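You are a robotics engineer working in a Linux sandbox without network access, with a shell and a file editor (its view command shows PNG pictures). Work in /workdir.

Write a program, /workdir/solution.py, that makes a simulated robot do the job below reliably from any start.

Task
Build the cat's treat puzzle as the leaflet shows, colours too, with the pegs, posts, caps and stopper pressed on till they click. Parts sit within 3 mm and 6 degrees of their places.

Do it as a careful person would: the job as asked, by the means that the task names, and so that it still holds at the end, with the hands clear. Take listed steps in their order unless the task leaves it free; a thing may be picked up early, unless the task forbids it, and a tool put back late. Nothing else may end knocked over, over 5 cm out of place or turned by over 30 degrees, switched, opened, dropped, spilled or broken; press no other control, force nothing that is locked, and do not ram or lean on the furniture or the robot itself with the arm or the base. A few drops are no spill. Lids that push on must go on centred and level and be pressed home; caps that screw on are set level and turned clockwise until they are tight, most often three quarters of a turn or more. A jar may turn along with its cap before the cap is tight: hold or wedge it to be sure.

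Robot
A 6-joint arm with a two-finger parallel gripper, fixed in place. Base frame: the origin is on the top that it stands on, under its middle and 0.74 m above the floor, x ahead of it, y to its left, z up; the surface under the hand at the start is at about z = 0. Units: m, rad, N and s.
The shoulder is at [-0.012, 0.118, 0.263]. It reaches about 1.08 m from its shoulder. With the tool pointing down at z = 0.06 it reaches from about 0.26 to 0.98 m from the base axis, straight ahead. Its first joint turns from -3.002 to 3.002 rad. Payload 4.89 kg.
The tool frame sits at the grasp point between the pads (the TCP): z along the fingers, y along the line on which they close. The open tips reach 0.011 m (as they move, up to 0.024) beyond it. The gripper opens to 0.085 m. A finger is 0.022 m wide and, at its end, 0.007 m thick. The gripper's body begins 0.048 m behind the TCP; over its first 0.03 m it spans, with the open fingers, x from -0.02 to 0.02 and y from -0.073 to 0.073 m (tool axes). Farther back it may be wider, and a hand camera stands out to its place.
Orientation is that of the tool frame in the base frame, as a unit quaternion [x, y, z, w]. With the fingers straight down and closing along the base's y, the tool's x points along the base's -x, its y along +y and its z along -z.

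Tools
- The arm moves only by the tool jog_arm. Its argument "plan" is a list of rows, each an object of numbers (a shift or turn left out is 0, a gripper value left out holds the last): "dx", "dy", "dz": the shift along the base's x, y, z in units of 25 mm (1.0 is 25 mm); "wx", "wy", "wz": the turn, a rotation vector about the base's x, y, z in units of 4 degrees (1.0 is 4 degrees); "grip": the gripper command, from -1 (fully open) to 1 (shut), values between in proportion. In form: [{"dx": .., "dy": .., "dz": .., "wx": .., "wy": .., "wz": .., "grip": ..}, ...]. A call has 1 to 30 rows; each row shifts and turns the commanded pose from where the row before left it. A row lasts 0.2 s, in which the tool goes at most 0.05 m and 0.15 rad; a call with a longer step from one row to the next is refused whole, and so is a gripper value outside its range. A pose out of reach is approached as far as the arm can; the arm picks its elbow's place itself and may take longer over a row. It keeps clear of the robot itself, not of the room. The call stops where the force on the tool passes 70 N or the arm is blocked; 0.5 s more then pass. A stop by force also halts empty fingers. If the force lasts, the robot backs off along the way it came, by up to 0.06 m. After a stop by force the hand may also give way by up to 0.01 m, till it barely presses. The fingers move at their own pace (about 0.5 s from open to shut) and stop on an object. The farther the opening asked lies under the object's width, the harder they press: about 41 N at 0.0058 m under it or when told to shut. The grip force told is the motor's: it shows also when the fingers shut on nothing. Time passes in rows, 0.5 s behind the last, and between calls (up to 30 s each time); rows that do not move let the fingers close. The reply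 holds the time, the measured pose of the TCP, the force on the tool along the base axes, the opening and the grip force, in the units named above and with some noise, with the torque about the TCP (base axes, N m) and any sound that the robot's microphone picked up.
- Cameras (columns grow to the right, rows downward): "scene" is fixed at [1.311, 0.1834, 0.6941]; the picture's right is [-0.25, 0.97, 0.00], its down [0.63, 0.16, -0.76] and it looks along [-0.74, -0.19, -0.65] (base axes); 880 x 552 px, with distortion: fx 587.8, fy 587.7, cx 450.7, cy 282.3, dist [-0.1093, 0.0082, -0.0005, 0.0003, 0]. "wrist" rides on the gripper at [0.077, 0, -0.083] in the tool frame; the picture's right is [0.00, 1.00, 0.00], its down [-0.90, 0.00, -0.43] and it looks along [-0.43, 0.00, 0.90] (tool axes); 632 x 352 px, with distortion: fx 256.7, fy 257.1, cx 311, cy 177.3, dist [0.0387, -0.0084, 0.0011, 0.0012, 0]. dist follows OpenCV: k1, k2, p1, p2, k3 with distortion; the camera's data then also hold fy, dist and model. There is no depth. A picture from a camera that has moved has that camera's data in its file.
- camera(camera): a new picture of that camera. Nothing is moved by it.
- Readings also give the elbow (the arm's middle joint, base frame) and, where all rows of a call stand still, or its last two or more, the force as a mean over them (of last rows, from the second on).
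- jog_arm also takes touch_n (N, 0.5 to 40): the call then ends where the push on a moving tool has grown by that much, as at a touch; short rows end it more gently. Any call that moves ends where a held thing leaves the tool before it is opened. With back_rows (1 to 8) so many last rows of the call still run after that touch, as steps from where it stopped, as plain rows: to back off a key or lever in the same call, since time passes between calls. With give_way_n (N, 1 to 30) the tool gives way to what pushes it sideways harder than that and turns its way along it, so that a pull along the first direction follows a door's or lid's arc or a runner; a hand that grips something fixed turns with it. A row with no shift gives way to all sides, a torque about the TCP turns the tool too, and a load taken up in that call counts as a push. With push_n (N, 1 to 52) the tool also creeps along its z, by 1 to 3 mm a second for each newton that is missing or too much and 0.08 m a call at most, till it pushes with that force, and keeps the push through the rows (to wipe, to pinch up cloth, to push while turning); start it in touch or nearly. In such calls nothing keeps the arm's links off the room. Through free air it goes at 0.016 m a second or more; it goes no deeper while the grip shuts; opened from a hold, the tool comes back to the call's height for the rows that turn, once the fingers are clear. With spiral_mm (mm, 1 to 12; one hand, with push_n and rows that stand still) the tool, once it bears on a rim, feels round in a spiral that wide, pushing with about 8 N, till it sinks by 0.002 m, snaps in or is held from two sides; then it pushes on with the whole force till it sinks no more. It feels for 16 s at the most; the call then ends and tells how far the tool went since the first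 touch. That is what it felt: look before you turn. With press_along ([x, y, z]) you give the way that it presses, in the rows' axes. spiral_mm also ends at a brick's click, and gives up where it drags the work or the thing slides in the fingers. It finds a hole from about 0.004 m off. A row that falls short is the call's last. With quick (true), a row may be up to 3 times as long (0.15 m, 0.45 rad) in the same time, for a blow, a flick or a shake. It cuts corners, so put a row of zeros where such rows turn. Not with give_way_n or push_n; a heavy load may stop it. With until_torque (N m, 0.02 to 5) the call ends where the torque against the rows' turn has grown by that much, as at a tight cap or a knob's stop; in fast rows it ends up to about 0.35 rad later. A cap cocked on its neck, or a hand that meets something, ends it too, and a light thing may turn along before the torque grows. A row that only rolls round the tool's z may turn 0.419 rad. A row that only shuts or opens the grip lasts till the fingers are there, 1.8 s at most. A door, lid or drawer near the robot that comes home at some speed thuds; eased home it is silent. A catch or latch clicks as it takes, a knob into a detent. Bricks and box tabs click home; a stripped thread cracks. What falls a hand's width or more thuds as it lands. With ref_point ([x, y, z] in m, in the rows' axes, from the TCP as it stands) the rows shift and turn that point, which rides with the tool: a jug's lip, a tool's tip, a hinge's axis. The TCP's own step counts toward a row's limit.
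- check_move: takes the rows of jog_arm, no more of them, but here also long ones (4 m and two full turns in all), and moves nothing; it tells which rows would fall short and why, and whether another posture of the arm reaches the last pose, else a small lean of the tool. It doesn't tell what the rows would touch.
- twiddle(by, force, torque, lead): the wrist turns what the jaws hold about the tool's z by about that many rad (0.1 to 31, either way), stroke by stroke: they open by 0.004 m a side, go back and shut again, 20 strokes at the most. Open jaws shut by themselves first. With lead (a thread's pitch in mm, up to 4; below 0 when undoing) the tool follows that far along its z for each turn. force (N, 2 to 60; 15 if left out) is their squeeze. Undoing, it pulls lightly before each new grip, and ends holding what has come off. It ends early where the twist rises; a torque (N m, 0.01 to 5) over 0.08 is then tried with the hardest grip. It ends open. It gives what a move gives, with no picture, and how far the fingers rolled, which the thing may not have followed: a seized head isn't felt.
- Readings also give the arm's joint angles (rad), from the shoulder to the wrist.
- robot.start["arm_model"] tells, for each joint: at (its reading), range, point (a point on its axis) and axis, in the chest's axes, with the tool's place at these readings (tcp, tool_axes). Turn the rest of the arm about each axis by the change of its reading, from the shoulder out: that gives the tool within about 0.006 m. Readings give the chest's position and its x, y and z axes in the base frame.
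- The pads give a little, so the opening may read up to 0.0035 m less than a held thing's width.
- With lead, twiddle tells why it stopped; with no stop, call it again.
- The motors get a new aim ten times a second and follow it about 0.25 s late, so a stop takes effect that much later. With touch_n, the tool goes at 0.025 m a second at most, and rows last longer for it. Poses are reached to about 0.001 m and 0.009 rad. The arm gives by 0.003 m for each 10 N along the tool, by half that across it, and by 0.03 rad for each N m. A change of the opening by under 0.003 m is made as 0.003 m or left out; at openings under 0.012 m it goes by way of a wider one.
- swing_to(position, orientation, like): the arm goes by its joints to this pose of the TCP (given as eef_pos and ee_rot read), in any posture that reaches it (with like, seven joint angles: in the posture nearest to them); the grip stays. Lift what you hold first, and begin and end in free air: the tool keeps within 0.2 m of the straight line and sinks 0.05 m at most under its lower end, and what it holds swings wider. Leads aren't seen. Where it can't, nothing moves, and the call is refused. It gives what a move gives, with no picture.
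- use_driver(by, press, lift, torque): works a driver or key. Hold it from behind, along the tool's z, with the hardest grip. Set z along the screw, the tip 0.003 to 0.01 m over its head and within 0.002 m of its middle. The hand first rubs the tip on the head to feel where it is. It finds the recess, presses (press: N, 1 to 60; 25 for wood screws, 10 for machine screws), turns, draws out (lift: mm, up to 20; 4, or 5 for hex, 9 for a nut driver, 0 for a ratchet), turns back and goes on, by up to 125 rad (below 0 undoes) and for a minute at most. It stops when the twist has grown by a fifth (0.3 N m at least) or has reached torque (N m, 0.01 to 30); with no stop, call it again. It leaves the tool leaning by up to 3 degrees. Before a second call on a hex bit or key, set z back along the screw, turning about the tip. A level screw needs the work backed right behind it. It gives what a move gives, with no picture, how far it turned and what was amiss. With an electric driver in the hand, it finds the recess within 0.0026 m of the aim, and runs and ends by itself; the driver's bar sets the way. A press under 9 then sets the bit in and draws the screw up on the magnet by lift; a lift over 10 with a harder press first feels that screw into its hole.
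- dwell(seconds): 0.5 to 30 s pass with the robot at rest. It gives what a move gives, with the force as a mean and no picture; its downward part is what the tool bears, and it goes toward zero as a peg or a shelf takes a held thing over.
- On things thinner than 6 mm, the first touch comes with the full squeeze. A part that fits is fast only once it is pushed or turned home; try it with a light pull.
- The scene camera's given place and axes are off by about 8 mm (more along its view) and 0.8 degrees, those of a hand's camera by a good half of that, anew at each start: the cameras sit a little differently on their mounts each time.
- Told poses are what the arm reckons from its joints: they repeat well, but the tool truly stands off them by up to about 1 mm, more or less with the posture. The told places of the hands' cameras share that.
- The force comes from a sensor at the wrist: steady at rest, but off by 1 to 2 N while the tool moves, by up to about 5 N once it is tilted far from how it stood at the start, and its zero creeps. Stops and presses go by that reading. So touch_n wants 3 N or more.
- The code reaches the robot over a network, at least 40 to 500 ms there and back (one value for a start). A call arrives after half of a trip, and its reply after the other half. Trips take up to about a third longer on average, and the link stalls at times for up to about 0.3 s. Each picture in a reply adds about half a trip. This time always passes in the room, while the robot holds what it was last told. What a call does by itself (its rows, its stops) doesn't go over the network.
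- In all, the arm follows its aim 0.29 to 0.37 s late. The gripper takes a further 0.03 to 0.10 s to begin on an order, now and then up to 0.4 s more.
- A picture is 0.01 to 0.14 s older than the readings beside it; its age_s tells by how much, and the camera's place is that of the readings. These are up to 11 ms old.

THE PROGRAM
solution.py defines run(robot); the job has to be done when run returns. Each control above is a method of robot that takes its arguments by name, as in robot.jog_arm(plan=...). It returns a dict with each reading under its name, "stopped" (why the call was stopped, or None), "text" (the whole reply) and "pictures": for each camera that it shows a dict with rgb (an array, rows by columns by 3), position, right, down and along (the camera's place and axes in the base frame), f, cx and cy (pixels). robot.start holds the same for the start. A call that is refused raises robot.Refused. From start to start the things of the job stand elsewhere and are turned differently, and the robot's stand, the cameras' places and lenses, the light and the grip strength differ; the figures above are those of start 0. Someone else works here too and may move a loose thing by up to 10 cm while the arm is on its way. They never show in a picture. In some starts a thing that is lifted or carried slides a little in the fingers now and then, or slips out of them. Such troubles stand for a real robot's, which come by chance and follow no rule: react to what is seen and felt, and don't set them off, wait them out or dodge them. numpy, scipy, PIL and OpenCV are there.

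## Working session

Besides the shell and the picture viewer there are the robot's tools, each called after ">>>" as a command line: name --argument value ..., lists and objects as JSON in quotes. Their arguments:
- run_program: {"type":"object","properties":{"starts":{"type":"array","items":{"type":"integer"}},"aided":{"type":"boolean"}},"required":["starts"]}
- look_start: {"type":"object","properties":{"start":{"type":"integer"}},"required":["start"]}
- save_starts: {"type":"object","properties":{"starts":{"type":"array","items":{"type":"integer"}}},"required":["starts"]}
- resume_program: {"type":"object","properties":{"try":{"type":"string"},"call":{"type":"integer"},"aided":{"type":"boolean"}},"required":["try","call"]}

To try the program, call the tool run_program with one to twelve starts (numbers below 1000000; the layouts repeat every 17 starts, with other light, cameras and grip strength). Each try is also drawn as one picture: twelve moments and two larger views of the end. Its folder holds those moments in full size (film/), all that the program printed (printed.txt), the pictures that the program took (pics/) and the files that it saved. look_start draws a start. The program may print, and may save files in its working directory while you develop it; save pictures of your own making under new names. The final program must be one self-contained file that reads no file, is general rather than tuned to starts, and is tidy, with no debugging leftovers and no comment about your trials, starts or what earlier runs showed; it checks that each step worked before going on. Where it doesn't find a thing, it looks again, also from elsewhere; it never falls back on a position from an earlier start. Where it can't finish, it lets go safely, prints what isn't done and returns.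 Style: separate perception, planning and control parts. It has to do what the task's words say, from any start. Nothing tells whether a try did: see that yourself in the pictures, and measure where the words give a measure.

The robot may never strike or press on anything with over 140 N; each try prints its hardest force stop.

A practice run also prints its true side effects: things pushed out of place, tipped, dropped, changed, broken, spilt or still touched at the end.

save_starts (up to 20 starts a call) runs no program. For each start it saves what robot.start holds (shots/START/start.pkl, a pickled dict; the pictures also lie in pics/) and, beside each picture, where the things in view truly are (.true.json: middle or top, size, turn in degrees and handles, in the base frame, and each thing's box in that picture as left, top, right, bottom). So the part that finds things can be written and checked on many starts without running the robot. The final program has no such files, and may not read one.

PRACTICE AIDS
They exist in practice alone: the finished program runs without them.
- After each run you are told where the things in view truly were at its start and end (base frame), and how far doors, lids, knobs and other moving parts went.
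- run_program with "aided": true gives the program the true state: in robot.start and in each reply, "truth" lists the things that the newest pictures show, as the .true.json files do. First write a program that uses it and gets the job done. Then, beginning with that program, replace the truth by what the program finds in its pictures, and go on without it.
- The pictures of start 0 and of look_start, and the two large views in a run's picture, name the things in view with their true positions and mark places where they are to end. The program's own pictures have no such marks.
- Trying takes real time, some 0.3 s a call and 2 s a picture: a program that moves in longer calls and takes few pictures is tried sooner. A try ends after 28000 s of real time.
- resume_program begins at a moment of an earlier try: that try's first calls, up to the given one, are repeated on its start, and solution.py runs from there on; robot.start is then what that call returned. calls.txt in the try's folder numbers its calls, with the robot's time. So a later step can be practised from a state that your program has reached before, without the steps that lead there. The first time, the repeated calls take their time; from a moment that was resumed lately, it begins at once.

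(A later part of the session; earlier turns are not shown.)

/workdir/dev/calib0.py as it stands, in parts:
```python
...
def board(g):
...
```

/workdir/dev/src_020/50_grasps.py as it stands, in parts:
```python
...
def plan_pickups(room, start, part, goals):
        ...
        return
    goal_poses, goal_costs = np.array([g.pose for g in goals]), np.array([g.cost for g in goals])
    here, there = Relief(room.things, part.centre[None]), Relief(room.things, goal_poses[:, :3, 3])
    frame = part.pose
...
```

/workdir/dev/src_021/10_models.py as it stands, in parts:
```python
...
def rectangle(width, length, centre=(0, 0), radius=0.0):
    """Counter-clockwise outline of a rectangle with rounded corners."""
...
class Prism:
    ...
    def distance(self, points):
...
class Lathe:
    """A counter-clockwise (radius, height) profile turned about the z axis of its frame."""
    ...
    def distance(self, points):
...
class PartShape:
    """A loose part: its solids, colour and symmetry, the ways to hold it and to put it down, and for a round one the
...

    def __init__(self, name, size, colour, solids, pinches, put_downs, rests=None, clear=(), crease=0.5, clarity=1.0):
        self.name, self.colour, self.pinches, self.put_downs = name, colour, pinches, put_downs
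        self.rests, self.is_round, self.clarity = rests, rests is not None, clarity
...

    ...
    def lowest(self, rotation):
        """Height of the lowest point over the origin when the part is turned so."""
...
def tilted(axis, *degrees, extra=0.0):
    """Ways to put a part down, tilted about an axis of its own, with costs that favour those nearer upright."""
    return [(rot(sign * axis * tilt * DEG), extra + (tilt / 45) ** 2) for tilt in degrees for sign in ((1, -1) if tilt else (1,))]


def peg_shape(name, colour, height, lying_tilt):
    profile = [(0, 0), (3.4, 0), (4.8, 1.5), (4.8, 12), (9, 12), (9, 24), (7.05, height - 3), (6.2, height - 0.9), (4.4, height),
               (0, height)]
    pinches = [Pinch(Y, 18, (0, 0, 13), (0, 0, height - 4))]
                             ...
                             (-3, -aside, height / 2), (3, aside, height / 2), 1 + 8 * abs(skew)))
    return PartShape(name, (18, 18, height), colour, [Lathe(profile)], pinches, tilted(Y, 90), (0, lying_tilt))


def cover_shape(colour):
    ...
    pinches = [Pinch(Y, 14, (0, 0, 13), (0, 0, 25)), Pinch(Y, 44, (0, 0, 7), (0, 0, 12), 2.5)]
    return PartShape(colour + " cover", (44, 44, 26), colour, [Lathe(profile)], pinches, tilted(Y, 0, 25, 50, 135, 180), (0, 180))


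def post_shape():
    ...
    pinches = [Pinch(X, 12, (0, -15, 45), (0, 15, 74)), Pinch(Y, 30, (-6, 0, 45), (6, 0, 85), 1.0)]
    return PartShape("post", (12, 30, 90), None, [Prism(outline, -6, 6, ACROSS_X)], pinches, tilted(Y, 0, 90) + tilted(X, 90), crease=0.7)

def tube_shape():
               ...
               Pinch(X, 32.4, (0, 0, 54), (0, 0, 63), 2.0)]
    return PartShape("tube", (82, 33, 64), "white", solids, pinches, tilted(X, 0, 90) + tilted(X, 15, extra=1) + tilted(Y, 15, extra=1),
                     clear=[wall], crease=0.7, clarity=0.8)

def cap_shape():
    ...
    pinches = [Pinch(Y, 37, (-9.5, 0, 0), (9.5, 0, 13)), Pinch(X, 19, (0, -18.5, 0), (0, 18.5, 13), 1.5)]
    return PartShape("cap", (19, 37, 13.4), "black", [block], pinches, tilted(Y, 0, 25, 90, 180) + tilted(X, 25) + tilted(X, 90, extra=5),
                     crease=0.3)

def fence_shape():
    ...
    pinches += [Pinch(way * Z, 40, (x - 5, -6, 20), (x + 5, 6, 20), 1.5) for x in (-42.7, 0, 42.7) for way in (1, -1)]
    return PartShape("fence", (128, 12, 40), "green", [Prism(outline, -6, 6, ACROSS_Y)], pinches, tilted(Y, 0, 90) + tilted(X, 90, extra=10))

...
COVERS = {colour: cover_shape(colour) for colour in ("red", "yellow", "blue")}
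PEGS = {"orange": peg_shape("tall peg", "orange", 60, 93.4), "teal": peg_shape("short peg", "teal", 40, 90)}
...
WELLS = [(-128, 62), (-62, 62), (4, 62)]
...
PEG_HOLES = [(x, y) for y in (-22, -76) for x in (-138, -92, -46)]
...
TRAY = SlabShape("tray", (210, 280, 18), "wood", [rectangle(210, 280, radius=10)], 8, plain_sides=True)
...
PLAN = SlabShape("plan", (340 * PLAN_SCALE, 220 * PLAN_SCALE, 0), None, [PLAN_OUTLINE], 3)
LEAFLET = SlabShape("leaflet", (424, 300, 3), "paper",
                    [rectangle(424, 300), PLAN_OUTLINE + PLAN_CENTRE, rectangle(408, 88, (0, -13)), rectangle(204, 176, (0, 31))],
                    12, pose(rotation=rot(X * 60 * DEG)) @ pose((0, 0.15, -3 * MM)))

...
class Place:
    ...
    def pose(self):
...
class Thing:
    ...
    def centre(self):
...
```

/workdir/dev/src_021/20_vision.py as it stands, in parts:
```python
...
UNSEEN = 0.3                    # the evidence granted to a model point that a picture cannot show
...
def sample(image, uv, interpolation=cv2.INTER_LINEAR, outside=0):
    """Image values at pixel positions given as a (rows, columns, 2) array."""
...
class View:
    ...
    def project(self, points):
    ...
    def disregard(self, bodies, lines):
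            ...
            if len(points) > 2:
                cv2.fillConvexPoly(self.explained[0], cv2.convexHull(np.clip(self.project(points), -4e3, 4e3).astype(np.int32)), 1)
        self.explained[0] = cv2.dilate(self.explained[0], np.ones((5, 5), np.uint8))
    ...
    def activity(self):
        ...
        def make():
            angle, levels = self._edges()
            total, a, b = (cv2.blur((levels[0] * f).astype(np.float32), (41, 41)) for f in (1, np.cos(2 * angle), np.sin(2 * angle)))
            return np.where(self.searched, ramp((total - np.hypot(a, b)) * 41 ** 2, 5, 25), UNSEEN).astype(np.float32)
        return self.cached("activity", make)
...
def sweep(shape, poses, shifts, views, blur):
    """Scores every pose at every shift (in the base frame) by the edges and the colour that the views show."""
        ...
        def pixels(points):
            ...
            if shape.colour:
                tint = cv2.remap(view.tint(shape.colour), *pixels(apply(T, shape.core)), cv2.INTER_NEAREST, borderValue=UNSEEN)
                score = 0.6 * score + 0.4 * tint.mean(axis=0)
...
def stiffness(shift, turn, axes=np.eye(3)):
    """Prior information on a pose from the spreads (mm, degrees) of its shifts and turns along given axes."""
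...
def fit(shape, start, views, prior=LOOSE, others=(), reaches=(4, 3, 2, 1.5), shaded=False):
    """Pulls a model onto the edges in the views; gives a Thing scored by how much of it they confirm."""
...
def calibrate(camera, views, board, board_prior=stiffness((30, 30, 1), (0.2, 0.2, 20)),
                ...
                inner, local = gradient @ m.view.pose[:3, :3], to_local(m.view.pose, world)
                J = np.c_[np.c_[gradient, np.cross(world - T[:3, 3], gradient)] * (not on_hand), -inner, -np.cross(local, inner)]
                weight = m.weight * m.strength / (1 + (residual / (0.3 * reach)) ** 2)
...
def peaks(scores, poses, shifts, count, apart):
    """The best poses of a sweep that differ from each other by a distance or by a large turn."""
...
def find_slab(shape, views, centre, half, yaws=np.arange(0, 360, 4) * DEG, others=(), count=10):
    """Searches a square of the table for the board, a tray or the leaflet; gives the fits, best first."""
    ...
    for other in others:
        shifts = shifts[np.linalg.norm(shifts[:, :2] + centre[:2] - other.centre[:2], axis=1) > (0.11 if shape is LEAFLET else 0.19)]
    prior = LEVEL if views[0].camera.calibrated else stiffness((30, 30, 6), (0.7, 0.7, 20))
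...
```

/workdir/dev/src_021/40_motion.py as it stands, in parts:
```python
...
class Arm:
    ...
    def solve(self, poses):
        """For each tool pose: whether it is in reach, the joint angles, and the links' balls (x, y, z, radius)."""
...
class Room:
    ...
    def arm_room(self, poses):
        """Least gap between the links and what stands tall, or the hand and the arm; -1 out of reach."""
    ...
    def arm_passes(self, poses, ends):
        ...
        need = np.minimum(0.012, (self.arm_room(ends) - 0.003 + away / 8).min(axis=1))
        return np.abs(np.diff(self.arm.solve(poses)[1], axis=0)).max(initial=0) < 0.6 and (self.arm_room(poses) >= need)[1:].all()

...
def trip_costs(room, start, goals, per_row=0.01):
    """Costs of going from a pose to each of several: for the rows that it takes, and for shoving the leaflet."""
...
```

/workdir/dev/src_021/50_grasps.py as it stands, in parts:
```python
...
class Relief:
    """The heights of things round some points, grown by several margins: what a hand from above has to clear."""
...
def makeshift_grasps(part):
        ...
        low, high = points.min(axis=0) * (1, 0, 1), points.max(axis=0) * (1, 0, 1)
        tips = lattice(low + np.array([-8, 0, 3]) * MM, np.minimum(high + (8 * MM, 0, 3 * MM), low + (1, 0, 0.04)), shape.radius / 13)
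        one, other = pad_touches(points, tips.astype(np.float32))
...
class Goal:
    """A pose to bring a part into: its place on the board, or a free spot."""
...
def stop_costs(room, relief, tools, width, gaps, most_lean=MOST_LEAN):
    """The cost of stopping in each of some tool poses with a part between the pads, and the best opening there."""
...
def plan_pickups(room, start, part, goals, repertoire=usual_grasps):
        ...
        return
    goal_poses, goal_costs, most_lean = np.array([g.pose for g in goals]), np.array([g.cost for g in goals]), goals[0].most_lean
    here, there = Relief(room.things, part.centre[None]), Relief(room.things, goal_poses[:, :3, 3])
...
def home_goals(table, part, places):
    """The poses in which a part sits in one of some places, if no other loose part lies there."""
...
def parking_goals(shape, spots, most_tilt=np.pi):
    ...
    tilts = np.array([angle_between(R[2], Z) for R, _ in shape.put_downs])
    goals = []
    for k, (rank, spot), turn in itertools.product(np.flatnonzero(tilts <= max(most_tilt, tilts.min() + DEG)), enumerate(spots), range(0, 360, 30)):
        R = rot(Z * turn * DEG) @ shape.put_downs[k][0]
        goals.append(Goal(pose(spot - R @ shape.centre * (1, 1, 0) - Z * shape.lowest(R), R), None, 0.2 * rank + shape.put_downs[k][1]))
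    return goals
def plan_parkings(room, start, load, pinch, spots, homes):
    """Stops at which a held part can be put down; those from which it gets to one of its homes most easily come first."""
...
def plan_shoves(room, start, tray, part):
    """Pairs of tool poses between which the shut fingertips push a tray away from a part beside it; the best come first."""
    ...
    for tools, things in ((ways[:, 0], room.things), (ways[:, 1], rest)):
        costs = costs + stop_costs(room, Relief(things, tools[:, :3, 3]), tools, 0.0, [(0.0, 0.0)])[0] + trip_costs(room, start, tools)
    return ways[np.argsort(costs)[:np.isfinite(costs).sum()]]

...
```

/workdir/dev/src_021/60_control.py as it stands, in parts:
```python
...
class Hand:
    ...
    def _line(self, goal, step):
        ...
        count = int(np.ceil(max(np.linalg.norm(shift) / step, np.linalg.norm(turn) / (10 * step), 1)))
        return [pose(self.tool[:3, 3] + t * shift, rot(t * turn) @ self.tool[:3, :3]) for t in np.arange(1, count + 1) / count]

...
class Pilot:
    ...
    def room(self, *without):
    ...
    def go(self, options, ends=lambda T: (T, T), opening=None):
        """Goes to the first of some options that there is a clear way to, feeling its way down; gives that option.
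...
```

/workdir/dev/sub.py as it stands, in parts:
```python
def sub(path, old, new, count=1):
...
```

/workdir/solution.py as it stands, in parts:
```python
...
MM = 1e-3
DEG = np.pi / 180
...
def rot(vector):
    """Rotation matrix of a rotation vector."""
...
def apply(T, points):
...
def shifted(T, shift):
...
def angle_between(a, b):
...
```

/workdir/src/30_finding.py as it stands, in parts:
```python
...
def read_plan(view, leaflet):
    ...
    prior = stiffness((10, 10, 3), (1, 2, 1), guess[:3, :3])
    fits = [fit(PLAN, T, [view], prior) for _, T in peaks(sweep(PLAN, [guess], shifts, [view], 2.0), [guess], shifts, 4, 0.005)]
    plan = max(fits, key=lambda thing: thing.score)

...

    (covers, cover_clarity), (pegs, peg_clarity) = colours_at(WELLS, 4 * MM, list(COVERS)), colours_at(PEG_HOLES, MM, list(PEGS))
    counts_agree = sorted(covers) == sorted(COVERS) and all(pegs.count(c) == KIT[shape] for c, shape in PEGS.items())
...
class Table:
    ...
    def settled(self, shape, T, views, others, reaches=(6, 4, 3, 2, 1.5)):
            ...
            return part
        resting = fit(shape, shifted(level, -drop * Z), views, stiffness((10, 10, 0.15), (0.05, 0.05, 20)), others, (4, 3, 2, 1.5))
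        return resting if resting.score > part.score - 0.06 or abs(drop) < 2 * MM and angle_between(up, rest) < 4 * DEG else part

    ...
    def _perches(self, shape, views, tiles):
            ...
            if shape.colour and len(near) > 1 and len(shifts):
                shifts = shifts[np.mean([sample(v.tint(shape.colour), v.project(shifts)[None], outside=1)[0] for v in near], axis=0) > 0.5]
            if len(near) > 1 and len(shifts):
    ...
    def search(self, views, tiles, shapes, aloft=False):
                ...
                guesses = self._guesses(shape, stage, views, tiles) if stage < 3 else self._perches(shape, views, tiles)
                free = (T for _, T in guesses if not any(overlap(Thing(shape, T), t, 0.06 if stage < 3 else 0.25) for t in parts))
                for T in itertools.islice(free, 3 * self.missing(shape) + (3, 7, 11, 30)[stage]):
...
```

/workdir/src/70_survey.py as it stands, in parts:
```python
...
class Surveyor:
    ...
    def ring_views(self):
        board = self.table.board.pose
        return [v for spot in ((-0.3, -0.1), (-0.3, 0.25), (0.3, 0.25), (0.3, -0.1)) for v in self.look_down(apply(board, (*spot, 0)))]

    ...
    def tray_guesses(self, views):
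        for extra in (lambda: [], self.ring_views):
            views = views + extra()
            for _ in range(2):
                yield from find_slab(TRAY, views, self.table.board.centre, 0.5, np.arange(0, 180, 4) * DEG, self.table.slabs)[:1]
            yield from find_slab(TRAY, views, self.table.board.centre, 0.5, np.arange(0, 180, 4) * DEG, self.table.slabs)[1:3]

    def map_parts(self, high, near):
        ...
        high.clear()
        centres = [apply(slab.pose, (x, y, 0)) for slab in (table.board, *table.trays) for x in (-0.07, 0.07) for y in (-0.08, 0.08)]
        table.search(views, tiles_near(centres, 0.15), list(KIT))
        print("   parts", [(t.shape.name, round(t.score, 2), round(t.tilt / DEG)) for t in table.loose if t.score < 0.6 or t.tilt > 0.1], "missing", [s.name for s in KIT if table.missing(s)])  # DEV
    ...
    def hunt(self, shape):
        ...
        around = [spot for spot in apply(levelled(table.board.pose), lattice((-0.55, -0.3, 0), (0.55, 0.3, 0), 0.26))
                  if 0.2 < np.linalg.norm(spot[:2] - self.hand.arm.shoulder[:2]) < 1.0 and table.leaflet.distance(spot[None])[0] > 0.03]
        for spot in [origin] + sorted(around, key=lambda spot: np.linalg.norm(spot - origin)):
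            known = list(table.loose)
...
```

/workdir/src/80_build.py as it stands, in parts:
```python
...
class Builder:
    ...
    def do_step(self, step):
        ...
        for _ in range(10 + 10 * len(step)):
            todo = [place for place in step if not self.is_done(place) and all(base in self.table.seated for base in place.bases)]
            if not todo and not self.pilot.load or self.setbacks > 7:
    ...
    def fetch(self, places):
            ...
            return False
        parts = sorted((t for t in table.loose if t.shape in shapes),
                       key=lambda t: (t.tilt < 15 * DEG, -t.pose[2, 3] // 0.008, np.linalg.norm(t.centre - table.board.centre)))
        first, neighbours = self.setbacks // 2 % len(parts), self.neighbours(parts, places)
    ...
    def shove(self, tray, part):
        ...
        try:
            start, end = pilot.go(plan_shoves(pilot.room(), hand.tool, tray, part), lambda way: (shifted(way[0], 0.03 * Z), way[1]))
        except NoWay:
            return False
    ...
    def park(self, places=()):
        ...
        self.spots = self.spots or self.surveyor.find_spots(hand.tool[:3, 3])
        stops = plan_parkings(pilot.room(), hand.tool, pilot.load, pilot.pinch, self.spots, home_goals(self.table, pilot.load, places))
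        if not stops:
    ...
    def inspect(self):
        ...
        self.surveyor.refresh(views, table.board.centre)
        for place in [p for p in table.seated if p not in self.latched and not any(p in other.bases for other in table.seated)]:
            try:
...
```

```bash
cd /workdir && cat > /tmp/e7.py <<'EOF'
exec(open('/workdir/dev/sub.py').read())
f='10_models.py'
sub(f,'''    return [(rot(sign * axis * tilt * DEG), extra + (tilt / 45) ** 2) for tilt in degrees for sign in ((1, -1) if tilt else (1,))]''',
'''    return [(rot(sign * axis * tilt * DEG), extra + (tilt / 45) ** 2)
            for tilt in degrees for sign in ((1, -1) if tilt else (1,))]''')
sub(f,'''(7.05, height - 3), (6.2, height - 0.9), (4.4, height),
               (0, height)]''','''(7.05, height - 3), (6.2, height - 0.9),
               (4.4, height), (0, height)]''')
sub(f,'''[Lathe(profile)], pinches, tilted(Y, 0, 25, 50, 135, 180), (0, 180))''','''[Lathe(profile)], pinches,
                     tilted(Y, 0, 25, 50, 135, 180), (0, 180))''')
sub(f,'''pinches, tilted(Y, 0, 90) + tilted(X, 90), crease=0.7)''','''pinches,
                     tilted(Y, 0, 90) + tilted(X, 90), crease=0.7)''')
sub(f,'''    return PartShape("tube", (82, 33, 64), "white", solids, pinches, tilted(X, 0, 90) + tilted(X, 15, extra=1) + tilted(Y, 15, extra=1),
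                     clear=[wall], crease=0.7, clarity=0.8)''','''    put_downs = tilted(X, 0, 90) + tilted(X, 15, extra=1) + tilted(Y, 15, extra=1)
    return PartShape("tube", (82, 33, 64), "white", solids, pinches, put_downs, clear=[wall], crease=0.7, clarity=0.8)''')
sub(f,'''    return PartShape("cap", (19, 37, 13.4), "black", [block], pinches, tilted(Y, 0, 25, 90, 180) + tilted(X, 25) + tilted(X, 90, extra=5),
                     crease=0.3)''','''    put_downs = tilted(Y, 0, 25, 90, 180) + tilted(X, 25) + tilted(X, 90, extra=5)
    return PartShape("cap", (19, 37, 13.4), "black", [block], pinches, put_downs, crease=0.3)''')
sub(f,'''pinches, tilted(Y, 0, 90) + tilted(X, 90, extra=10))''','''pinches,
                     tilted(Y, 0, 90) + tilted(X, 90, extra=10))''')
sub(f,'''rectangle(408, 88, (0, -13)), rectangle(204, 176, (0, 31))],
                    12, pose(''','''rectangle(408, 88, (0, -13)),
                     rectangle(204, 176, (0, 31))], 12, pose(''')
f='20_vision.py'
sub(f,'''                cv2.fillConvexPoly(self.explained[0], cv2.convexHull(np.clip(self.project(points), -4e3, 4e3).astype(np.int32)), 1)''',
'''                pixels = np.clip(self.project(points), -4e3, 4e3).astype(np.int32)
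                cv2.fillConvexPoly(self.explained[0], cv2.convexHull(pixels), 1)''')
sub(f,'''astype(np.float32), (41, 41)) for f in (1, np.cos(2 * angle), np.sin(2 * angle)))''','''astype(np.float32), (41, 41))
                           for f in (1, np.cos(2 * angle), np.sin(2 * angle)))''')
sub(f,'''                tint = cv2.remap(view.tint(shape.colour), *pixels(apply(T, shape.core)), cv2.INTER_NEAREST, borderValue=UNSEEN)''',
'''                u, v = pixels(apply(T, shape.core))
                tint = cv2.remap(view.tint(shape.colour), u, v, cv2.INTER_NEAREST, borderValue=UNSEEN)''')
sub(f,'''                J = np.c_[np.c_[gradient, np.cross(world - T[:3, 3], gradient)] * (not on_hand), -inner, -np.cross(local, inner)]''',
'''                outer = np.c_[gradient, np.cross(world - T[:3, 3], gradient)] * (not on_hand)
                J = np.c_[outer, -inner, -np.cross(local, inner)]''')
sub(f,'''        shifts = shifts[np.linalg.norm(shifts[:, :2] + centre[:2] - other.centre[:2], axis=1) > (0.11 if shape is LEAFLET else 0.19)]''',
'''        apart = np.linalg.norm(shifts[:, :2] + centre[:2] - other.centre[:2], axis=1)
        shifts = shifts[apart > (0.11 if shape is LEAFLET else 0.19)]''')
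f='30_finding.py'
sub(f,'''    fits = [fit(PLAN, T, [view], prior) for _, T in peaks(sweep(PLAN, [guess], shifts, [view], 2.0), [guess], shifts, 4, 0.005)]
    plan = max(fits, key=lambda thing: thing.score)''','''    guesses = peaks(sweep(PLAN, [guess], shifts, [view], 2.0), [guess], shifts, 4, 0.005)
    plan = max((fit(PLAN, T, [view], prior) for _, T in guesses), key=lambda thing: thing.score)''')
sub(f,'''    (covers, cover_clarity), (pegs, peg_clarity) = colours_at(WELLS, 4 * MM, list(COVERS)), colours_at(PEG_HOLES, MM, list(PEGS))''',
'''    covers, cover_clarity = colours_at(WELLS, 4 * MM, list(COVERS))
    pegs, peg_clarity = colours_at(PEG_HOLES, MM, list(PEGS))''')
sub(f,'''        resting = fit(shape, shifted(level, -drop * Z), views, stiffness((10, 10, 0.15), (0.05, 0.05, 20)), others, (4, 3, 2, 1.5))
        return resting if resting.score > part.score - 0.06 or abs(drop) < 2 * MM and angle_between(up, rest) < 4 * DEG else part''',
'''        prior = stiffness((10, 10, 0.15), (0.05, 0.05, 20))
        resting = fit(shape, shifted(level, -drop * Z), views, prior, others, (4, 3, 2, 1.5))
        is_close = abs(drop) < 2 * MM and angle_between(up, rest) < 4 * DEG
        return resting if is_close or resting.score > part.score - 0.06 else part''')
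sub(f,'''                shifts = shifts[np.mean([sample(v.tint(shape.colour), v.project(shifts)[None], outside=1)[0] for v in near], axis=0) > 0.5]''',
'''                tints = [sample(v.tint(shape.colour), v.project(shifts)[None], outside=1)[0] for v in near]
                shifts = shifts[np.mean(tints, axis=0) > 0.5]''')
sub(f,'''                free = (T for _, T in guesses if not any(overlap(Thing(shape, T), t, 0.06 if stage < 3 else 0.25) for t in parts))''',
'''                share = 0.06 if stage < 3 else 0.25
                free = (T for _, T in guesses if not any(overlap(Thing(shape, T), t, share) for t in parts))''')
f='40_motion.py'
sub(f,'''        return np.abs(np.diff(self.arm.solve(poses)[1], axis=0)).max(initial=0) < 0.6 and (self.arm_room(poses) >= need)[1:].all()''',
'''        is_smooth = np.abs(np.diff(self.arm.solve(poses)[1], axis=0)).max(initial=0) < 0.6
        return is_smooth and (self.arm_room(poses) >= need)[1:].all()''')
f='50_grasps.py'
sub(f,'''        tips = lattice(low + np.array([-8, 0, 3]) * MM, np.minimum(high + (8 * MM, 0, 3 * MM), low + (1, 0, 0.04)), shape.radius / 13)''',
'''        deepest = np.minimum(high + (8 * MM, 0, 3 * MM), low + (1, 0, 0.04))
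        tips = lattice(low + (-8 * MM, 0, 3 * MM), deepest, shape.radius / 13)''')
sub(f,'''    goal_poses, goal_costs, most_lean = np.array([g.pose for g in goals]), np.array([g.cost for g in goals]), goals[0].most_lean''',
'''    goal_poses, goal_costs = np.array([g.pose for g in goals]), np.array([g.cost for g in goals])
    most_lean = goals[0].most_lean''')
sub(f,'''    goals = []
    for k, (rank, spot), turn in itertools.product(np.flatnonzero(tilts <= max(most_tilt, tilts.min() + DEG)), enumerate(spots), range(0, 360, 30)):
        R = rot(Z * turn * DEG) @ shape.put_downs[k][0]
        goals.append(Goal(pose(spot - R @ shape.centre * (1, 1, 0) - Z * shape.lowest(R), R), None, 0.2 * rank + shape.put_downs[k][1]))''',
'''    ways, goals = [way for way, tilt in zip(shape.put_downs, tilts) if tilt <= max(most_tilt, tilts.min() + DEG)], []
    for (attitude, cost), (rank, spot), turn in itertools.product(ways, enumerate(spots), range(0, 360, 30)):
        R = rot(Z * turn * DEG) @ attitude
        goals.append(Goal(pose(spot - R @ shape.centre * (1, 1, 0) - Z * shape.lowest(R), R), None, cost + 0.2 * rank))''')
sub(f,'''        costs = costs + stop_costs(room, Relief(things, tools[:, :3, 3]), tools, 0.0, [(0.0, 0.0)])[0] + trip_costs(room, start, tools)''',
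'''        costs = costs + stop_costs(room, Relief(things, tools[:, :3, 3]), tools, 0.0, [(0.0, 0.0)])[0]
        costs += trip_costs(room, start, tools)''')
f='60_control.py'
sub(f,'''        return [pose(self.tool[:3, 3] + t * shift, rot(t * turn) @ self.tool[:3, :3]) for t in np.arange(1, count + 1) / count]''',
'''        shares = np.arange(1, count + 1) / count
        return [pose(self.tool[:3, 3] + t * shift, rot(t * turn) @ self.tool[:3, :3]) for t in shares]''')
f='70_survey.py'
sub(f,'''        board = self.table.board.pose
        return [v for spot in ((-0.3, -0.1), (-0.3, 0.25), (0.3, 0.25), (0.3, -0.1)) for v in self.look_down(apply(board, (*spot, 0)))]''',
'''        spots = apply(self.table.board.pose, [(-0.3, -0.1, 0), (-0.3, 0.25, 0), (0.3, 0.25, 0), (0.3, -0.1, 0)])
        return [view for spot in spots for view in self.look_down(spot)]''')
sub(f,'''        for extra in (lambda: [], self.ring_views):
            views = views + extra()
            for _ in range(2):
                yield from find_slab(TRAY, views, self.table.board.centre, 0.5, np.arange(0, 180, 4) * DEG, self.table.slabs)[:1]
            yield from find_slab(TRAY, views, self.table.board.centre, 0.5, np.arange(0, 180, 4) * DEG, self.table.slabs)[1:3]''',
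'''        yaws = np.arange(0, 180, 4) * DEG
        for extra in (lambda: [], self.ring_views):
            views = views + extra()
            for first, last in ((0, 1), (0, 1), (1, 3)):
                yield from find_slab(TRAY, views, self.table.board.centre, 0.5, yaws, self.table.slabs)[first:last]''')
sub(f,'''        centres = [apply(slab.pose, (x, y, 0)) for slab in (table.board, *table.trays) for x in (-0.07, 0.07) for y in (-0.08, 0.08)]''',
'''        centres = [apply(slab.pose, (x, y, 0))
                   for slab in (table.board, *table.trays) for x in (-0.07, 0.07) for y in (-0.08, 0.08)]''')
sub(f,'''[:2]) < 1.0 and table.leaflet.distance(spot[None])[0] > 0.03]''','''[:2]) < 1.0
                  and table.leaflet.distance(spot[None])[0] > 0.03]''')
f='80_build.py'
sub(f,'''            todo = [place for place in step if not self.is_done(place) and all(base in self.table.seated for base in place.bases)]''',
'''            todo = [place for place in step if not self.is_done(place) and set(place.bases) <= set(self.table.seated)]''')
sub(f,'''        parts = sorted((t for t in table.loose if t.shape in shapes),
                       key=lambda t: (t.tilt < 15 * DEG, -t.pose[2, 3] // 0.008, np.linalg.norm(t.centre - table.board.centre)))''',
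'''        parts = [t for t in table.loose if t.shape in shapes]
        parts.sort(key=lambda t: (t.tilt < 15 * DEG, -t.pose[2, 3] // 0.008, np.linalg.norm(t.centre - table.board.centre)))''')
sub(f,'''        try:
            start, end = pilot.go(plan_shoves(pilot.room(), hand.tool, tray, part), lambda way: (shifted(way[0], 0.03 * Z), way[1]))''',
'''        ways = plan_shoves(pilot.room(), hand.tool, tray, part)
        try:
            start, end = pilot.go(ways, lambda way: (shifted(way[0], 0.03 * Z), way[1]))''')
sub(f,'''        stops = plan_parkings(pilot.room(), hand.tool, pilot.load, pilot.pinch, self.spots, home_goals(self.table, pilot.load, places))''',
'''        homes = home_goals(self.table, pilot.load, places)
        stops = plan_parkings(pilot.room(), hand.tool, pilot.load, pilot.pinch, self.spots, homes)''')
sub(f,'''        for place in [p for p in table.seated if p not in self.latched and not any(p in other.bases for other in table.seated)]:''',
'''        covered = {base for place in table.seated for base in place.bases}
        for place in [p for p in table.seated if p not in self.latched | covered]:''')
EOF
python /tmp/e7.py; sh dev/build.sh && python dev/lint.py; awk 'length>126' solution.py; sh dev/build.sh hook; rm -rf dev/src_022; cp -r src dev/src_022; df -h /workdir | tail -1; du -sh runs
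```

```text
2816 solution.py
undefined []
attrs []
unused ['run']
long []
2900 solution.py
/dev/vda        252G  5.8G   76G   8% /
4.2G	runs
```

>>> run_program --starts '[26,19,204,205,211,214,217,220,209]' --aided false

```text
start 26: the program ran to its end; ended at 1901 s after 1042 calls; force stops 0; side effects: none; picture: runs/022_start26/film.png
truly, at the start (base frame, m): cat puzzle board middle [0.482, -0.387, 0.011], turned 0.0 degrees; treat cup middle [0.081, -0.491, 0.035], turned 133.0 degrees; red cup cover middle [0.164, -0.229, 0.013], turned -5.0 degrees; treat cup middle [0.171, -0.406, 0.035], turned 2.0 degrees; yellow cup cover middle [0.23, -0.309, 0.031], turned 54.0 degrees; treat cup middle [0.244, -0.403, 0.035], turned 2.0 degrees; blue cup cover middle [0.102, -0.309, 0.031], turned 124.0 degrees; wavy fence middle [0.783, -0.553, 0.026], turned -2.0 degrees; wavy fence middle [0.784, -0.503, 0.026], turned -2.0 degrees; treat tube middle [0.855, -0.438, 0.05], turned 97.0 degrees; tall peg middle [0.24, -0.579, 0.008], turned -114.0 degrees; short peg middle [0.133, -0.578, 0.009], turned 168.0 degrees; tall peg middle [0.174, -0.479, 0.036], turned 2.0 degrees; short peg middle [0.176, -0.533, 0.026], turned 2.0 degrees; tall peg middle [0.234, -0.477, 0.036], turned 2.0 degrees; short peg middle [0.236, -0.531, 0.026], turned 2.0 degrees
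truly, at the end (base frame, m): cat puzzle board middle [0.483, -0.386, 0.011], turned 0.0 degrees; treat cup middle [0.487, -0.325, 0.027], turned 136.0 degrees; red cup cover middle [0.354, -0.325, 0.05], turned 54.0 degrees; treat cup middle [0.421, -0.325, 0.027], turned 68.0 degrees; yellow cup cover middle [0.42, -0.325, 0.05], turned 58.0 degrees; treat cup middle [0.354, -0.325, 0.027], turned 22.0 degrees; blue cup cover middle [0.487, -0.325, 0.05], turned 166.0 degrees; wavy fence middle [0.56, -0.412, 0.03], turned 0.0 degrees; wavy fence middle [0.561, -0.464, 0.03], turned 0.0 degrees; treat tube middle [0.588, -0.33, 0.069], turned 0.0 degrees; tall peg middle [0.437, -0.408, 0.04], turned -68.0 degrees; short peg middle [0.345, -0.463, 0.03], turned -166.0 degrees; tall peg middle [0.391, -0.462, 0.04], turned -4.0 degrees; short peg middle [0.391, -0.408, 0.03], turned 14.0 degrees; tall peg middle [0.345, -0.409, 0.04], turned 21.0 degrees; short peg middle [0.437, -0.462, 0.03], turned -6.0 degrees
the puzzle is built
leaflet 1 mm 0 deg
calls 1042 real 2292s waited 2017s began 05:28:14

start 19: the program ran to its end; ended at 1686 s after 818 calls; force stops 0; side effects: none; picture: runs/022_start19/film.png
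truly, at the start (base frame, m): cat puzzle board middle [0.492, -0.438, 0.011], turned 2.0 degrees; treat cup middle [0.099, -0.46, 0.035], turned 0.0 degrees; red cup cover middle [0.172, -0.377, 0.031], turned 0.0 degrees; treat cup middle [0.172, -0.46, 0.035], turned 0.0 degrees; yellow cup cover middle [0.245, -0.377, 0.031], turned 0.0 degrees; treat cup middle [0.245, -0.46, 0.035], turned 0.0 degrees; blue cup cover middle [0.105, -0.321, 0.021], turned -50.0 degrees; wavy fence middle [0.788, -0.587, 0.026], turned 0.0 degrees; wavy fence middle [0.788, -0.537, 0.026], turned 0.0 degrees; treat tube middle [0.883, -0.459, 0.05], turned 154.0 degrees; tall peg middle [0.112, -0.587, 0.036], turned 0.0 degrees; short peg middle [0.112, -0.533, 0.026], turned 0.0 degrees; tall peg middle [0.293, -0.597, 0.008], turned -169.0 degrees; short peg middle [0.162, -0.627, 0.009], turned 7.0 degrees; tall peg middle [0.232, -0.533, 0.036], turned 0.0 degrees; short peg middle [0.232, -0.587, 0.026], turned 0.0 degrees
truly, at the end (base frame, m): cat puzzle board middle [0.492, -0.438, 0.011], turned 2.0 degrees; treat cup middle [0.495, -0.376, 0.027], turned -14.0 degrees; red cup cover middle [0.362, -0.38, 0.05], turned -5.0 degrees; treat cup middle [0.428, -0.378, 0.027], turned 35.0 degrees; yellow cup cover middle [0.427, -0.377, 0.05], turned 43.0 degrees; treat cup middle [0.362, -0.38, 0.027], turned 14.0 degrees; blue cup cover middle [0.495, -0.376, 0.05], turned -119.0 degrees; wavy fence middle [0.57, -0.462, 0.03], turned 2.0 degrees; wavy fence middle [0.572, -0.514, 0.03], turned 2.0 degrees; treat tube middle [0.594, -0.379, 0.069], turned -178.0 degrees; tall peg middle [0.402, -0.517, 0.04], turned 57.0 degrees; short peg middle [0.4, -0.463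, 0.03], turned 8.0 degrees; tall peg middle [0.446, -0.462, 0.04], turned -100.0 degrees; short peg middle [0.448, -0.516, 0.031], turned 179.0 degrees; tall peg middle [0.355, -0.464, 0.04], turned -7.0 degrees; short peg middle [0.356, -0.518, 0.03], turned 24.0 degrees
the puzzle is built
leaflet 0 mm 0 deg
calls 818 real 2007s waited 1797s began 05:28:32

start 204: the program ran to its end; ended at 1412 s after 677 calls; force stops 0; side effects: none; picture: runs/022_start204/film.png
truly, at the start (base frame, m): cat puzzle board middle [0.608, -0.071, 0.011], turned 45.0 degrees; treat cup middle [0.307, -0.33, 0.035], turned 46.0 degrees; red cup cover middle [0.261, -0.158, 0.013], turned 115.0 degrees; treat cup middle [0.346, -0.285, 0.035], turned 145.0 degrees; yellow cup cover middle [0.382, -0.088, 0.013], turned -140.0 degrees; treat cup middle [0.414, -0.208, 0.035], turned -72.0 degrees; blue cup cover middle [0.212, -0.21, 0.013], turned -176.0 degrees; wavy fence middle [0.902, 0.071, 0.026], turned 45.0 degrees; wavy fence middle [0.866, 0.107, 0.026], turned 45.0 degrees; treat tube middle [0.866, 0.209, 0.05], turned 31.0 degrees; tall peg middle [0.544, -0.36, 0.008], turned -70.0 degrees; short peg middle [0.369, -0.371, 0.026], turned 46.0 degrees; tall peg middle [0.41, -0.327, 0.036], turned 46.0 degrees; short peg middle [0.449, -0.365, 0.026], turned 46.0 degrees; tall peg middle [0.452, -0.284, 0.036], turned 46.0 degrees; short peg middle [0.491, -0.321, 0.026], turned 46.0 degrees
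truly, at the end (base frame, m): cat puzzle board middle [0.608, -0.071, 0.011], turned 45.0 degrees; treat cup middle [0.568, -0.024, 0.027], turned -87.0 degrees; red cup cover middle [0.473, -0.117, 0.05], turned 174.0 degrees; treat cup middle [0.521, -0.071, 0.027], turned 177.0 degrees; yellow cup cover middle [0.52, -0.071, 0.05], turned -110.0 degrees; treat cup middle [0.474, -0.117, 0.027], turned -67.0 degrees; blue cup cover middle [0.568, -0.025, 0.05], turned 122.0 degrees; wavy fence middle [0.682, -0.034, 0.03], turned 45.0 degrees; wavy fence middle [0.719, -0.07, 0.03], turned 45.0 degrees; treat tube middle [0.642, 0.043, 0.069], turned 45.0 degrees; tall peg middle [0.597, -0.189, 0.04], turned 1.0 degrees; short peg middle [0.559, -0.151, 0.03], turned 75.0 degrees; tall peg middle [0.591, -0.119, 0.04], turned 44.0 degrees; short peg middle [0.565, -0.222, 0.03], turned 68.0 degrees; tall peg middle [0.526, -0.184, 0.04], turned 68.0 degrees; short peg middle [0.63, -0.157, 0.03], turned 70.0 degrees
the puzzle is built
leaflet 41 mm 2 deg
calls 677 real 1793s waited 1611s began 05:28:21

start 205: the program ran to its end; ended at 1498 s after 727 calls; force stops 0; side effects: none; picture: runs/022_start205/film.png
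truly, at the start (base frame, m): cat puzzle board middle [0.375, -0.434, 0.011], turned 2.0 degrees; treat cup middle [-0.001, -0.41, 0.035], turned 0.0 degrees; red cup cover middle [0.072, -0.327, 0.031], turned 0.0 degrees; treat cup middle [0.077, -0.428, 0.035], turned -60.0 degrees; yellow cup cover middle [0.141, -0.311, 0.031], turned -141.0 degrees; treat cup middle [0.145, -0.41, 0.035], turned 0.0 degrees; blue cup cover middle [-0.001, -0.327, 0.031], turned 0.0 degrees; wavy fence middle [0.703, -0.547, 0.026], turned 0.0 degrees; wavy fence middle [0.703, -0.497, 0.026], turned 0.0 degrees; treat tube middle [0.771, -0.407, 0.05], turned 179.0 degrees; tall peg middle [0.012, -0.537, 0.036], turned 0.0 degrees; short peg middle [0.012, -0.483, 0.026], turned 0.0 degrees; tall peg middle [0.016, -0.588, 0.008], turned -105.0 degrees; short peg middle [0.072, -0.537, 0.026], turned 0.0 degrees; tall peg middle [0.132, -0.483, 0.036], turned 0.0 degrees; short peg middle [0.072, -0.483, 0.026], turned 76.0 degrees
truly, at the end (base frame, m): cat puzzle board middle [0.374, -0.433, 0.011], turned 2.0 degrees; treat cup middle [0.377, -0.371, 0.027], turned -115.0 degrees; red cup cover middle [0.245, -0.375, 0.05], turned 47.0 degrees; treat cup middle [0.245, -0.376, 0.027], turned -7.0 degrees; yellow cup cover middle [0.311, -0.374, 0.05], turned -116.0 degrees; treat cup middle [0.311, -0.374, 0.027], turned -5.0 degrees; blue cup cover middle [0.376, -0.371, 0.05], turned -64.0 degrees; wavy fence middle [0.453, -0.457, 0.03], turned 2.0 degrees; wavy fence middle [0.454, -0.509, 0.03], turned 2.0 degrees; treat tube middle [0.478, -0.374, 0.069], turned -179.0 degrees; tall peg middle [0.285, -0.512, 0.04], turned 70.0 degrees; short peg middle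 [0.331, -0.511, 0.03], turned 78.0 degrees; tall peg middle [0.329, -0.457, 0.04], turned -134.0 degrees; short peg middle [0.283, -0.458, 0.03], turned -8.0 degrees; tall peg middle [0.237, -0.46, 0.04], turned 31.0 degrees; short peg middle [0.239, -0.514, 0.03], turned 129.0 degrees
the puzzle is built
leaflet 1 mm 0 deg
calls 727 real 1881s waited 1681s began 05:27:57

start 211: the program ran to its end; ended at 1598 s after 877 calls; force stops 0; side effects: none; picture: runs/022_start211/film.png
truly, at the start (base frame, m): cat puzzle board middle [0.419, -0.466, 0.011], turned 1.0 degrees; treat cup middle [0.049, -0.46, 0.035], turned 0.0 degrees; red cup cover middle [0.112, -0.295, 0.013], turned -57.0 degrees; treat cup middle [0.122, -0.46, 0.035], turned 0.0 degrees; yellow cup cover middle [0.195, -0.377, 0.031], turned 0.0 degrees; treat cup middle [0.206, -0.454, 0.035], turned 98.0 degrees; blue cup cover middle [0.092, -0.375, 0.031], turned 2.0 degrees; wavy fence middle [0.748, -0.568, 0.026], turned 1.0 degrees; wavy fence middle [0.747, -0.518, 0.026], turned 1.0 degrees; treat tube middle [0.801, -0.45, 0.05], turned 1.0 degrees; tall peg middle [0.241, -0.624, 0.008], turned -7.0 degrees; short peg middle [0.196, -0.632, 0.009], turned -21.0 degrees; tall peg middle [0.122, -0.533, 0.036], turned 0.0 degrees; short peg middle [0.104, -0.637, 0.009], turned -115.0 degrees; tall peg middle [0.182, -0.533, 0.036], turned 0.0 degrees; short peg middle [0.182, -0.587, 0.026], turned 0.0 degrees
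truly, at the end (base frame, m): cat puzzle board middle [0.419, -0.467, 0.011], turned 1.0 degrees; treat cup middle [0.422, -0.405, 0.027], turned 12.0 degrees; red cup cover middle [0.29, -0.407, 0.05], turned -75.0 degrees; treat cup middle [0.356, -0.406, 0.027], turned 42.0 degrees; yellow cup cover middle [0.357, -0.406, 0.05], turned 29.0 degrees; treat cup middle [0.29, -0.408, 0.027], turned 92.0 degrees; blue cup cover middle [0.422, -0.405, 0.05], turned 21.0 degrees; wavy fence middle [0.497, -0.491, 0.03], turned 1.0 degrees; wavy fence middle [0.499, -0.543, 0.03], turned 1.0 degrees; treat tube middle [0.523, -0.409, 0.069], turned 1.0 degrees; tall peg middle [0.374, -0.49, 0.04], turned -164.0 degrees; short peg middle [0.375, -0.544, 0.03], turned 135.0 degrees; tall peg middle [0.329, -0.545, 0.04], turned 54.0 degrees; short peg middle [0.283, -0.546, 0.03], turned 20.0 degrees; tall peg middle [0.282, -0.492, 0.04], turned 26.0 degrees; short peg middle [0.328, -0.491, 0.03], turned 57.0 degrees
the puzzle is built
leaflet 2 mm 0 deg
calls 877 real 2066s waited 1856s began 05:27:55

start 214: the program ran to its end; ended at 1309 s after 681 calls; force stops 0; side effects: none; picture: runs/022_start214/film.png
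truly, at the start (base frame, m): cat puzzle board middle [0.671, -0.013, 0.011], turned 44.0 degrees; treat cup middle [0.372, -0.26, 0.035], turned 45.0 degrees; red cup cover middle [0.365, -0.15, 0.031], turned 45.0 degrees; treat cup middle [0.571, -0.344, 0.021], turned 44.0 degrees; yellow cup cover middle [0.408, -0.1, 0.031], turned -104.0 degrees; treat cup middle [0.425, -0.196, 0.035], turned 176.0 degrees; blue cup cover middle [0.254, -0.156, 0.013], turned 82.0 degrees; wavy fence middle [1.002, 0.146, 0.026], turned 50.0 degrees; wavy fence middle [0.964, 0.178, 0.026], turned 50.0 degrees; treat tube middle [0.948, 0.263, 0.05], turned 50.0 degrees; tall peg middle [0.471, -0.341, 0.036], turned 45.0 degrees; short peg middle [0.433, -0.303, 0.026], turned 45.0 degrees; tall peg middle [0.507, -0.388, 0.008], turned -64.0 degrees; short peg middle [0.64, -0.265, 0.009], turned 26.0 degrees; tall peg middle [0.518, -0.218, 0.036], turned 45.0 degrees; short peg middle [0.556, -0.256, 0.026], turned 45.0 degrees
truly, at the end (base frame, m): cat puzzle board middle [0.671, -0.013, 0.011], turned 44.0 degrees; treat cup middle [0.631, 0.035, 0.027], turned 40.0 degrees; red cup cover middle [0.537, -0.058, 0.05], turned 44.0 degrees; treat cup middle [0.584, -0.012, 0.027], turned 162.0 degrees; yellow cup cover middle [0.584, -0.011, 0.05], turned -103.0 degrees; treat cup middle [0.536, -0.058, 0.027], turned -163.0 degrees; blue cup cover middle [0.631, 0.035, 0.05], turned 118.0 degrees; wavy fence middle [0.744, 0.023, 0.03], turned 44.0 degrees; wavy fence middle [0.781, -0.014, 0.03], turned 44.0 degrees; treat tube middle [0.707, 0.101, 0.069], turned 44.0 degrees; tall peg middle [0.653, -0.061, 0.04], turned 36.0 degrees; short peg middle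 [0.62, -0.093, 0.03], turned 54.0 degrees; tall peg middle [0.587, -0.125, 0.04], turned 15.0 degrees; short peg middle [0.691, -0.099, 0.03], turned -121.0 degrees; tall peg middle [0.658, -0.131, 0.04], turned 85.0 degrees; short peg middle [0.625, -0.163, 0.03], turned 70.0 degrees
the puzzle is built
leaflet 1 mm 0 deg
calls 681 real 1695s waited 1526s began 05:28:18

start 217: the program ran to its end; ended at 1609 s after 794 calls; force stops 0; side effects: none; picture: runs/022_start217/film.png
truly, at the start (base frame, m): cat puzzle board middle [0.479, -0.499, 0.011], turned -3.0 degrees; treat cup middle [0.13, -0.314, 0.025], turned 169.0 degrees; red cup cover middle [0.172, -0.377, 0.031], turned 0.0 degrees; treat cup middle [0.15, -0.448, 0.035], turned 30.0 degrees; yellow cup cover middle [0.215, -0.299, 0.013], turned 6.0 degrees; treat cup middle [0.254, -0.42, 0.035], turned 168.0 degrees; blue cup cover middle [0.099, -0.377, 0.031], turned 0.0 degrees; wavy fence middle [0.807, -0.604, 0.026], turned 1.0 degrees; wavy fence middle [0.807, -0.554, 0.026], turned 1.0 degrees; treat tube middle [0.889, -0.489, 0.05], turned 70.0 degrees; tall peg middle [0.112, -0.587, 0.036], turned 0.0 degrees; short peg middle [0.112, -0.533, 0.026], turned 0.0 degrees; tall peg middle [0.172, -0.533, 0.036], turned 0.0 degrees; short peg middle [0.172, -0.587, 0.026], turned 0.0 degrees; tall peg middle [0.232, -0.533, 0.036], turned 0.0 degrees; short peg middle [0.232, -0.587, 0.026], turned 0.0 degrees
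truly, at the end (base frame, m): cat puzzle board middle [0.479, -0.499, 0.011], turned -3.0 degrees; treat cup middle [0.487, -0.437, 0.027], turned 90.0 degrees; red cup cover middle [0.355, -0.431, 0.05], turned 15.0 degrees; treat cup middle [0.42, -0.434, 0.027], turned 108.0 degrees; yellow cup cover middle [0.421, -0.434, 0.05], turned 0.0 degrees; treat cup middle [0.355, -0.431, 0.027], turned -176.0 degrees; blue cup cover middle [0.487, -0.437, 0.05], turned 103.0 degrees; wavy fence middle [0.555, -0.529, 0.03], turned -3.0 degrees; wavy fence middle [0.554, -0.581, 0.03], turned -3.0 degrees; treat tube middle [0.587, -0.448, 0.069], turned -3.0 degrees; tall peg middle [0.432, -0.518, 0.04], turned -22.0 degrees; short peg middle [0.43, -0.572, 0.03], turned -17.0 degrees; tall peg middle [0.384, -0.57, 0.04], turned 44.0 degrees; short peg middle [0.386, -0.516, 0.03], turned 17.0 degrees; tall peg middle [0.34, -0.514, 0.04], turned 20.0 degrees; short peg middle [0.338, -0.568, 0.03], turned 4.0 degrees
the puzzle is built
calls 794 real 1976s waited 1733s began 05:27:57

start 220: the simulator could not run this start; take another

start 209: the program ran to its end; ended at 1450 s after 755 calls; force stops 0; side effects: none; picture: runs/022_start209/film.png
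truly, at the start (base frame, m): cat puzzle board middle [0.502, -0.423, 0.011], turned 86.0 degrees; treat cup middle [0.44, -0.803, 0.035], turned 148.0 degrees; red cup cover middle [0.335, -0.747, 0.031], turned 11.0 degrees; treat cup middle [0.449, -0.74, 0.035], turned 89.0 degrees; yellow cup cover middle [0.336, -0.673, 0.031], turned 180.0 degrees; treat cup middle [0.467, -0.662, 0.035], turned -50.0 degrees; blue cup cover middle [0.365, -0.812, 0.031], turned 89.0 degrees; wavy fence middle [0.598, -0.102, 0.026], turned 92.0 degrees; wavy fence middle [0.548, -0.104, 0.026], turned 92.0 degrees; treat tube middle [0.481, -0.026, 0.05], turned 175.0 degrees; tall peg middle [0.638, -0.828, 0.008], turned -39.0 degrees; short peg middle [0.521, -0.801, 0.026], turned 89.0 degrees; tall peg middle [0.522, -0.741, 0.036], turned 89.0 degrees; short peg middle [0.643, -0.644, 0.009], turned -69.0 degrees; tall peg middle [0.523, -0.681, 0.036], turned 89.0 degrees; short peg middle [0.577, -0.682, 0.026], turned 89.0 degrees
truly, at the end (base frame, m): cat puzzle board middle [0.501, -0.424, 0.011], turned 86.0 degrees; treat cup middle [0.44, -0.416, 0.027], turned -142.0 degrees; red cup cover middle [0.431, -0.548, 0.05], turned 61.0 degrees; treat cup middle [0.435, -0.482, 0.027], turned 92.0 degrees; yellow cup cover middle [0.435, -0.482, 0.05], turned 160.0 degrees; treat cup middle [0.431, -0.548, 0.027], turned -55.0 degrees; blue cup cover middle [0.44, -0.417, 0.05], turned 151.0 degrees; wavy fence middle [0.533, -0.348, 0.03], turned 86.0 degrees; wavy fence middle [0.585, -0.352, 0.03], turned 86.0 degrees; treat tube middle [0.453, -0.316, 0.069], turned -94.0 degrees; tall peg middle [0.514, -0.563, 0.04], turned -20.0 degrees; short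 peg middle [0.517, -0.517, 0.03], turned 58.0 degrees; tall peg middle [0.52, -0.471, 0.04], turned 146.0 degrees; short peg middle [0.574, -0.475, 0.03], turned -78.0 degrees; tall peg middle [0.571, -0.521, 0.04], turned 102.0 degrees; short peg middle [0.568, -0.567, 0.03], turned 165.0 degrees
the puzzle is built
leaflet 17 mm 0 deg
calls 755 real 1849s waited 1663s began 05:28:19
```

```bash
cd /workdir && ls runs/022_start26 runs/022_start26/film; for s in 26 19 204 205 211 214 217 209; do echo == $s; grep -nE "setback|slipped|hunt|moved|bump|shoved|missing \['|no way|no view" runs/022_start$s/trace.txt | cut -c1-170 | head -30; done
```

```text
runs/022_start26:
calls.txt
film
film.png
log00.pkl
log01.pkl
log02.pkl
pics
printed.txt
solution.py
trace.txt

runs/022_start26/film:
00_0s.png
01_69s.png
02_173s.png
03_315s.png
04_555s.png
05_710s.png
06_889s.png
07_1074s.png
08_1282s.png
09_1445s.png
10_1668s.png
11_1901s.png
== 26
72:[194]    shoved [24.37 -0.15  0.01] [24.99 -0.73  0.  ] [-3.2 -0.4  0.6]
75:[208]       no way: False
78:[222]    parts [('cap', 0.7, 90), ('short peg', 0.76, 90)] missing ['tall peg', 'short peg']
308:[794]    hunt tall peg [ 0.48 -0.39  0.  ] []
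310:[802]    hunt tall peg [ 0.48 -0.39  0.  ] []
312:[810]    hunt tall peg [ 0.74 -0.38  0.  ] []
313:[818]    hunt tall peg [ 0.48 -0.13  0.  ] []
314:[818]       no way: False
315:[818]       no way: False
316:[818]       no way: False
317:[818]       no way: False
318:[818]       no way: False
319:[818]       no way: False
320:[818]       no way: False
321:[818]       no way: False
322:[818]       no way: False
323:[818]       no way: False
324:[818]       no way: False
325:[818]       no way: False
326:[818]       no way: False
327:[818]       no way: False
328:[818]       no way: False
329:[818]       no way: False
330:[818]       no way: False
331:[818]       no way: False
332:[818]       no way: False
333:[818]       no way: False
334:[818]       no view: there is no clear way for the arm
335:[818]       no way: False
336:[818]       no way: False
== 19
8:[42]    parts [('tall peg', 0.72, 93), ('blue cover', 0.74, 51)] missing ['short peg']
289:[672]    hunt short peg [ 0.49 -0.44  0.  ] []
291:[680]    hunt short peg [ 0.49 -0.44  0.  ] []
293:[688]    hunt short peg [ 0.75 -0.43  0.  ] []
294:[696]    hunt short peg [ 0.48 -0.18  0.  ] []
295:[704]    hunt short peg [ 0.5 -0.7  0. ] []
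297:[712]    hunt short peg [ 0.23 -0.45  0.  ] []
298:[720]    hunt short peg [ 0.74 -0.17  0.  ] []
299:[723]       no view: there is no clear way for the arm
300:[727]    hunt short peg [ 0.76 -0.69  0.  ] []
301:[735]    hunt short peg [ 0.22 -0.19  0.  ] []
302:[744]    hunt short peg [ 0.24 -0.71  0.  ] [(0.81, array([ 199.84, -626.96,    9.1 ]), 90)]
== 204
9:[41]    leaflet moved 0.35 0.51 [27.37  9.84  3.94]
226:[509]    leaflet moved 0.33 0.5 [12.14  6.89 -3.54]
== 205
7:[37]       no way: False
101:[235] setback: the cup has moved
104:[242] setback: the cup is not where it was
175:[407]       no way: False
176:[407]       no way: False
177:[410]       no way: False
178:[410]       no way: False
179:[410]       no way: False
180:[410]       no way: False
== 211
325:[797] setback: the short peg at (-92, -22) mm on the board did not click
333:[813]       bump stopped in row 2: the force on the tool changed by as much as was asked; the commanded pose now lies on the row's line, as far along as the tool got 
335:[815] setback: the carried part met something
== 214
== 217
105:[255] setback: the cup is not where it was
107:[262] setback: the cup is not where it was
124:[298] setback: the cup is not where it was
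126:[307]    hunt cup [ 0.47 -0.63  0.  ] [(0.55, array([ 352.05, -634.14,   21.71]), 109)]
129:[313] setback: the cup is not where it was
146:[354] setback: the cup is not where it was
149:[362] setback: the cup is not where it was
151:[372] setback: the cup is not where it was
== 209
22:[67]    leaflet moved 0.41 0.58 [-1.1  12.82 -3.19]
299:[715]       no way: False
300:[715]       no way: False
301:[715]       no way: False
302:[715]       no way: False
```

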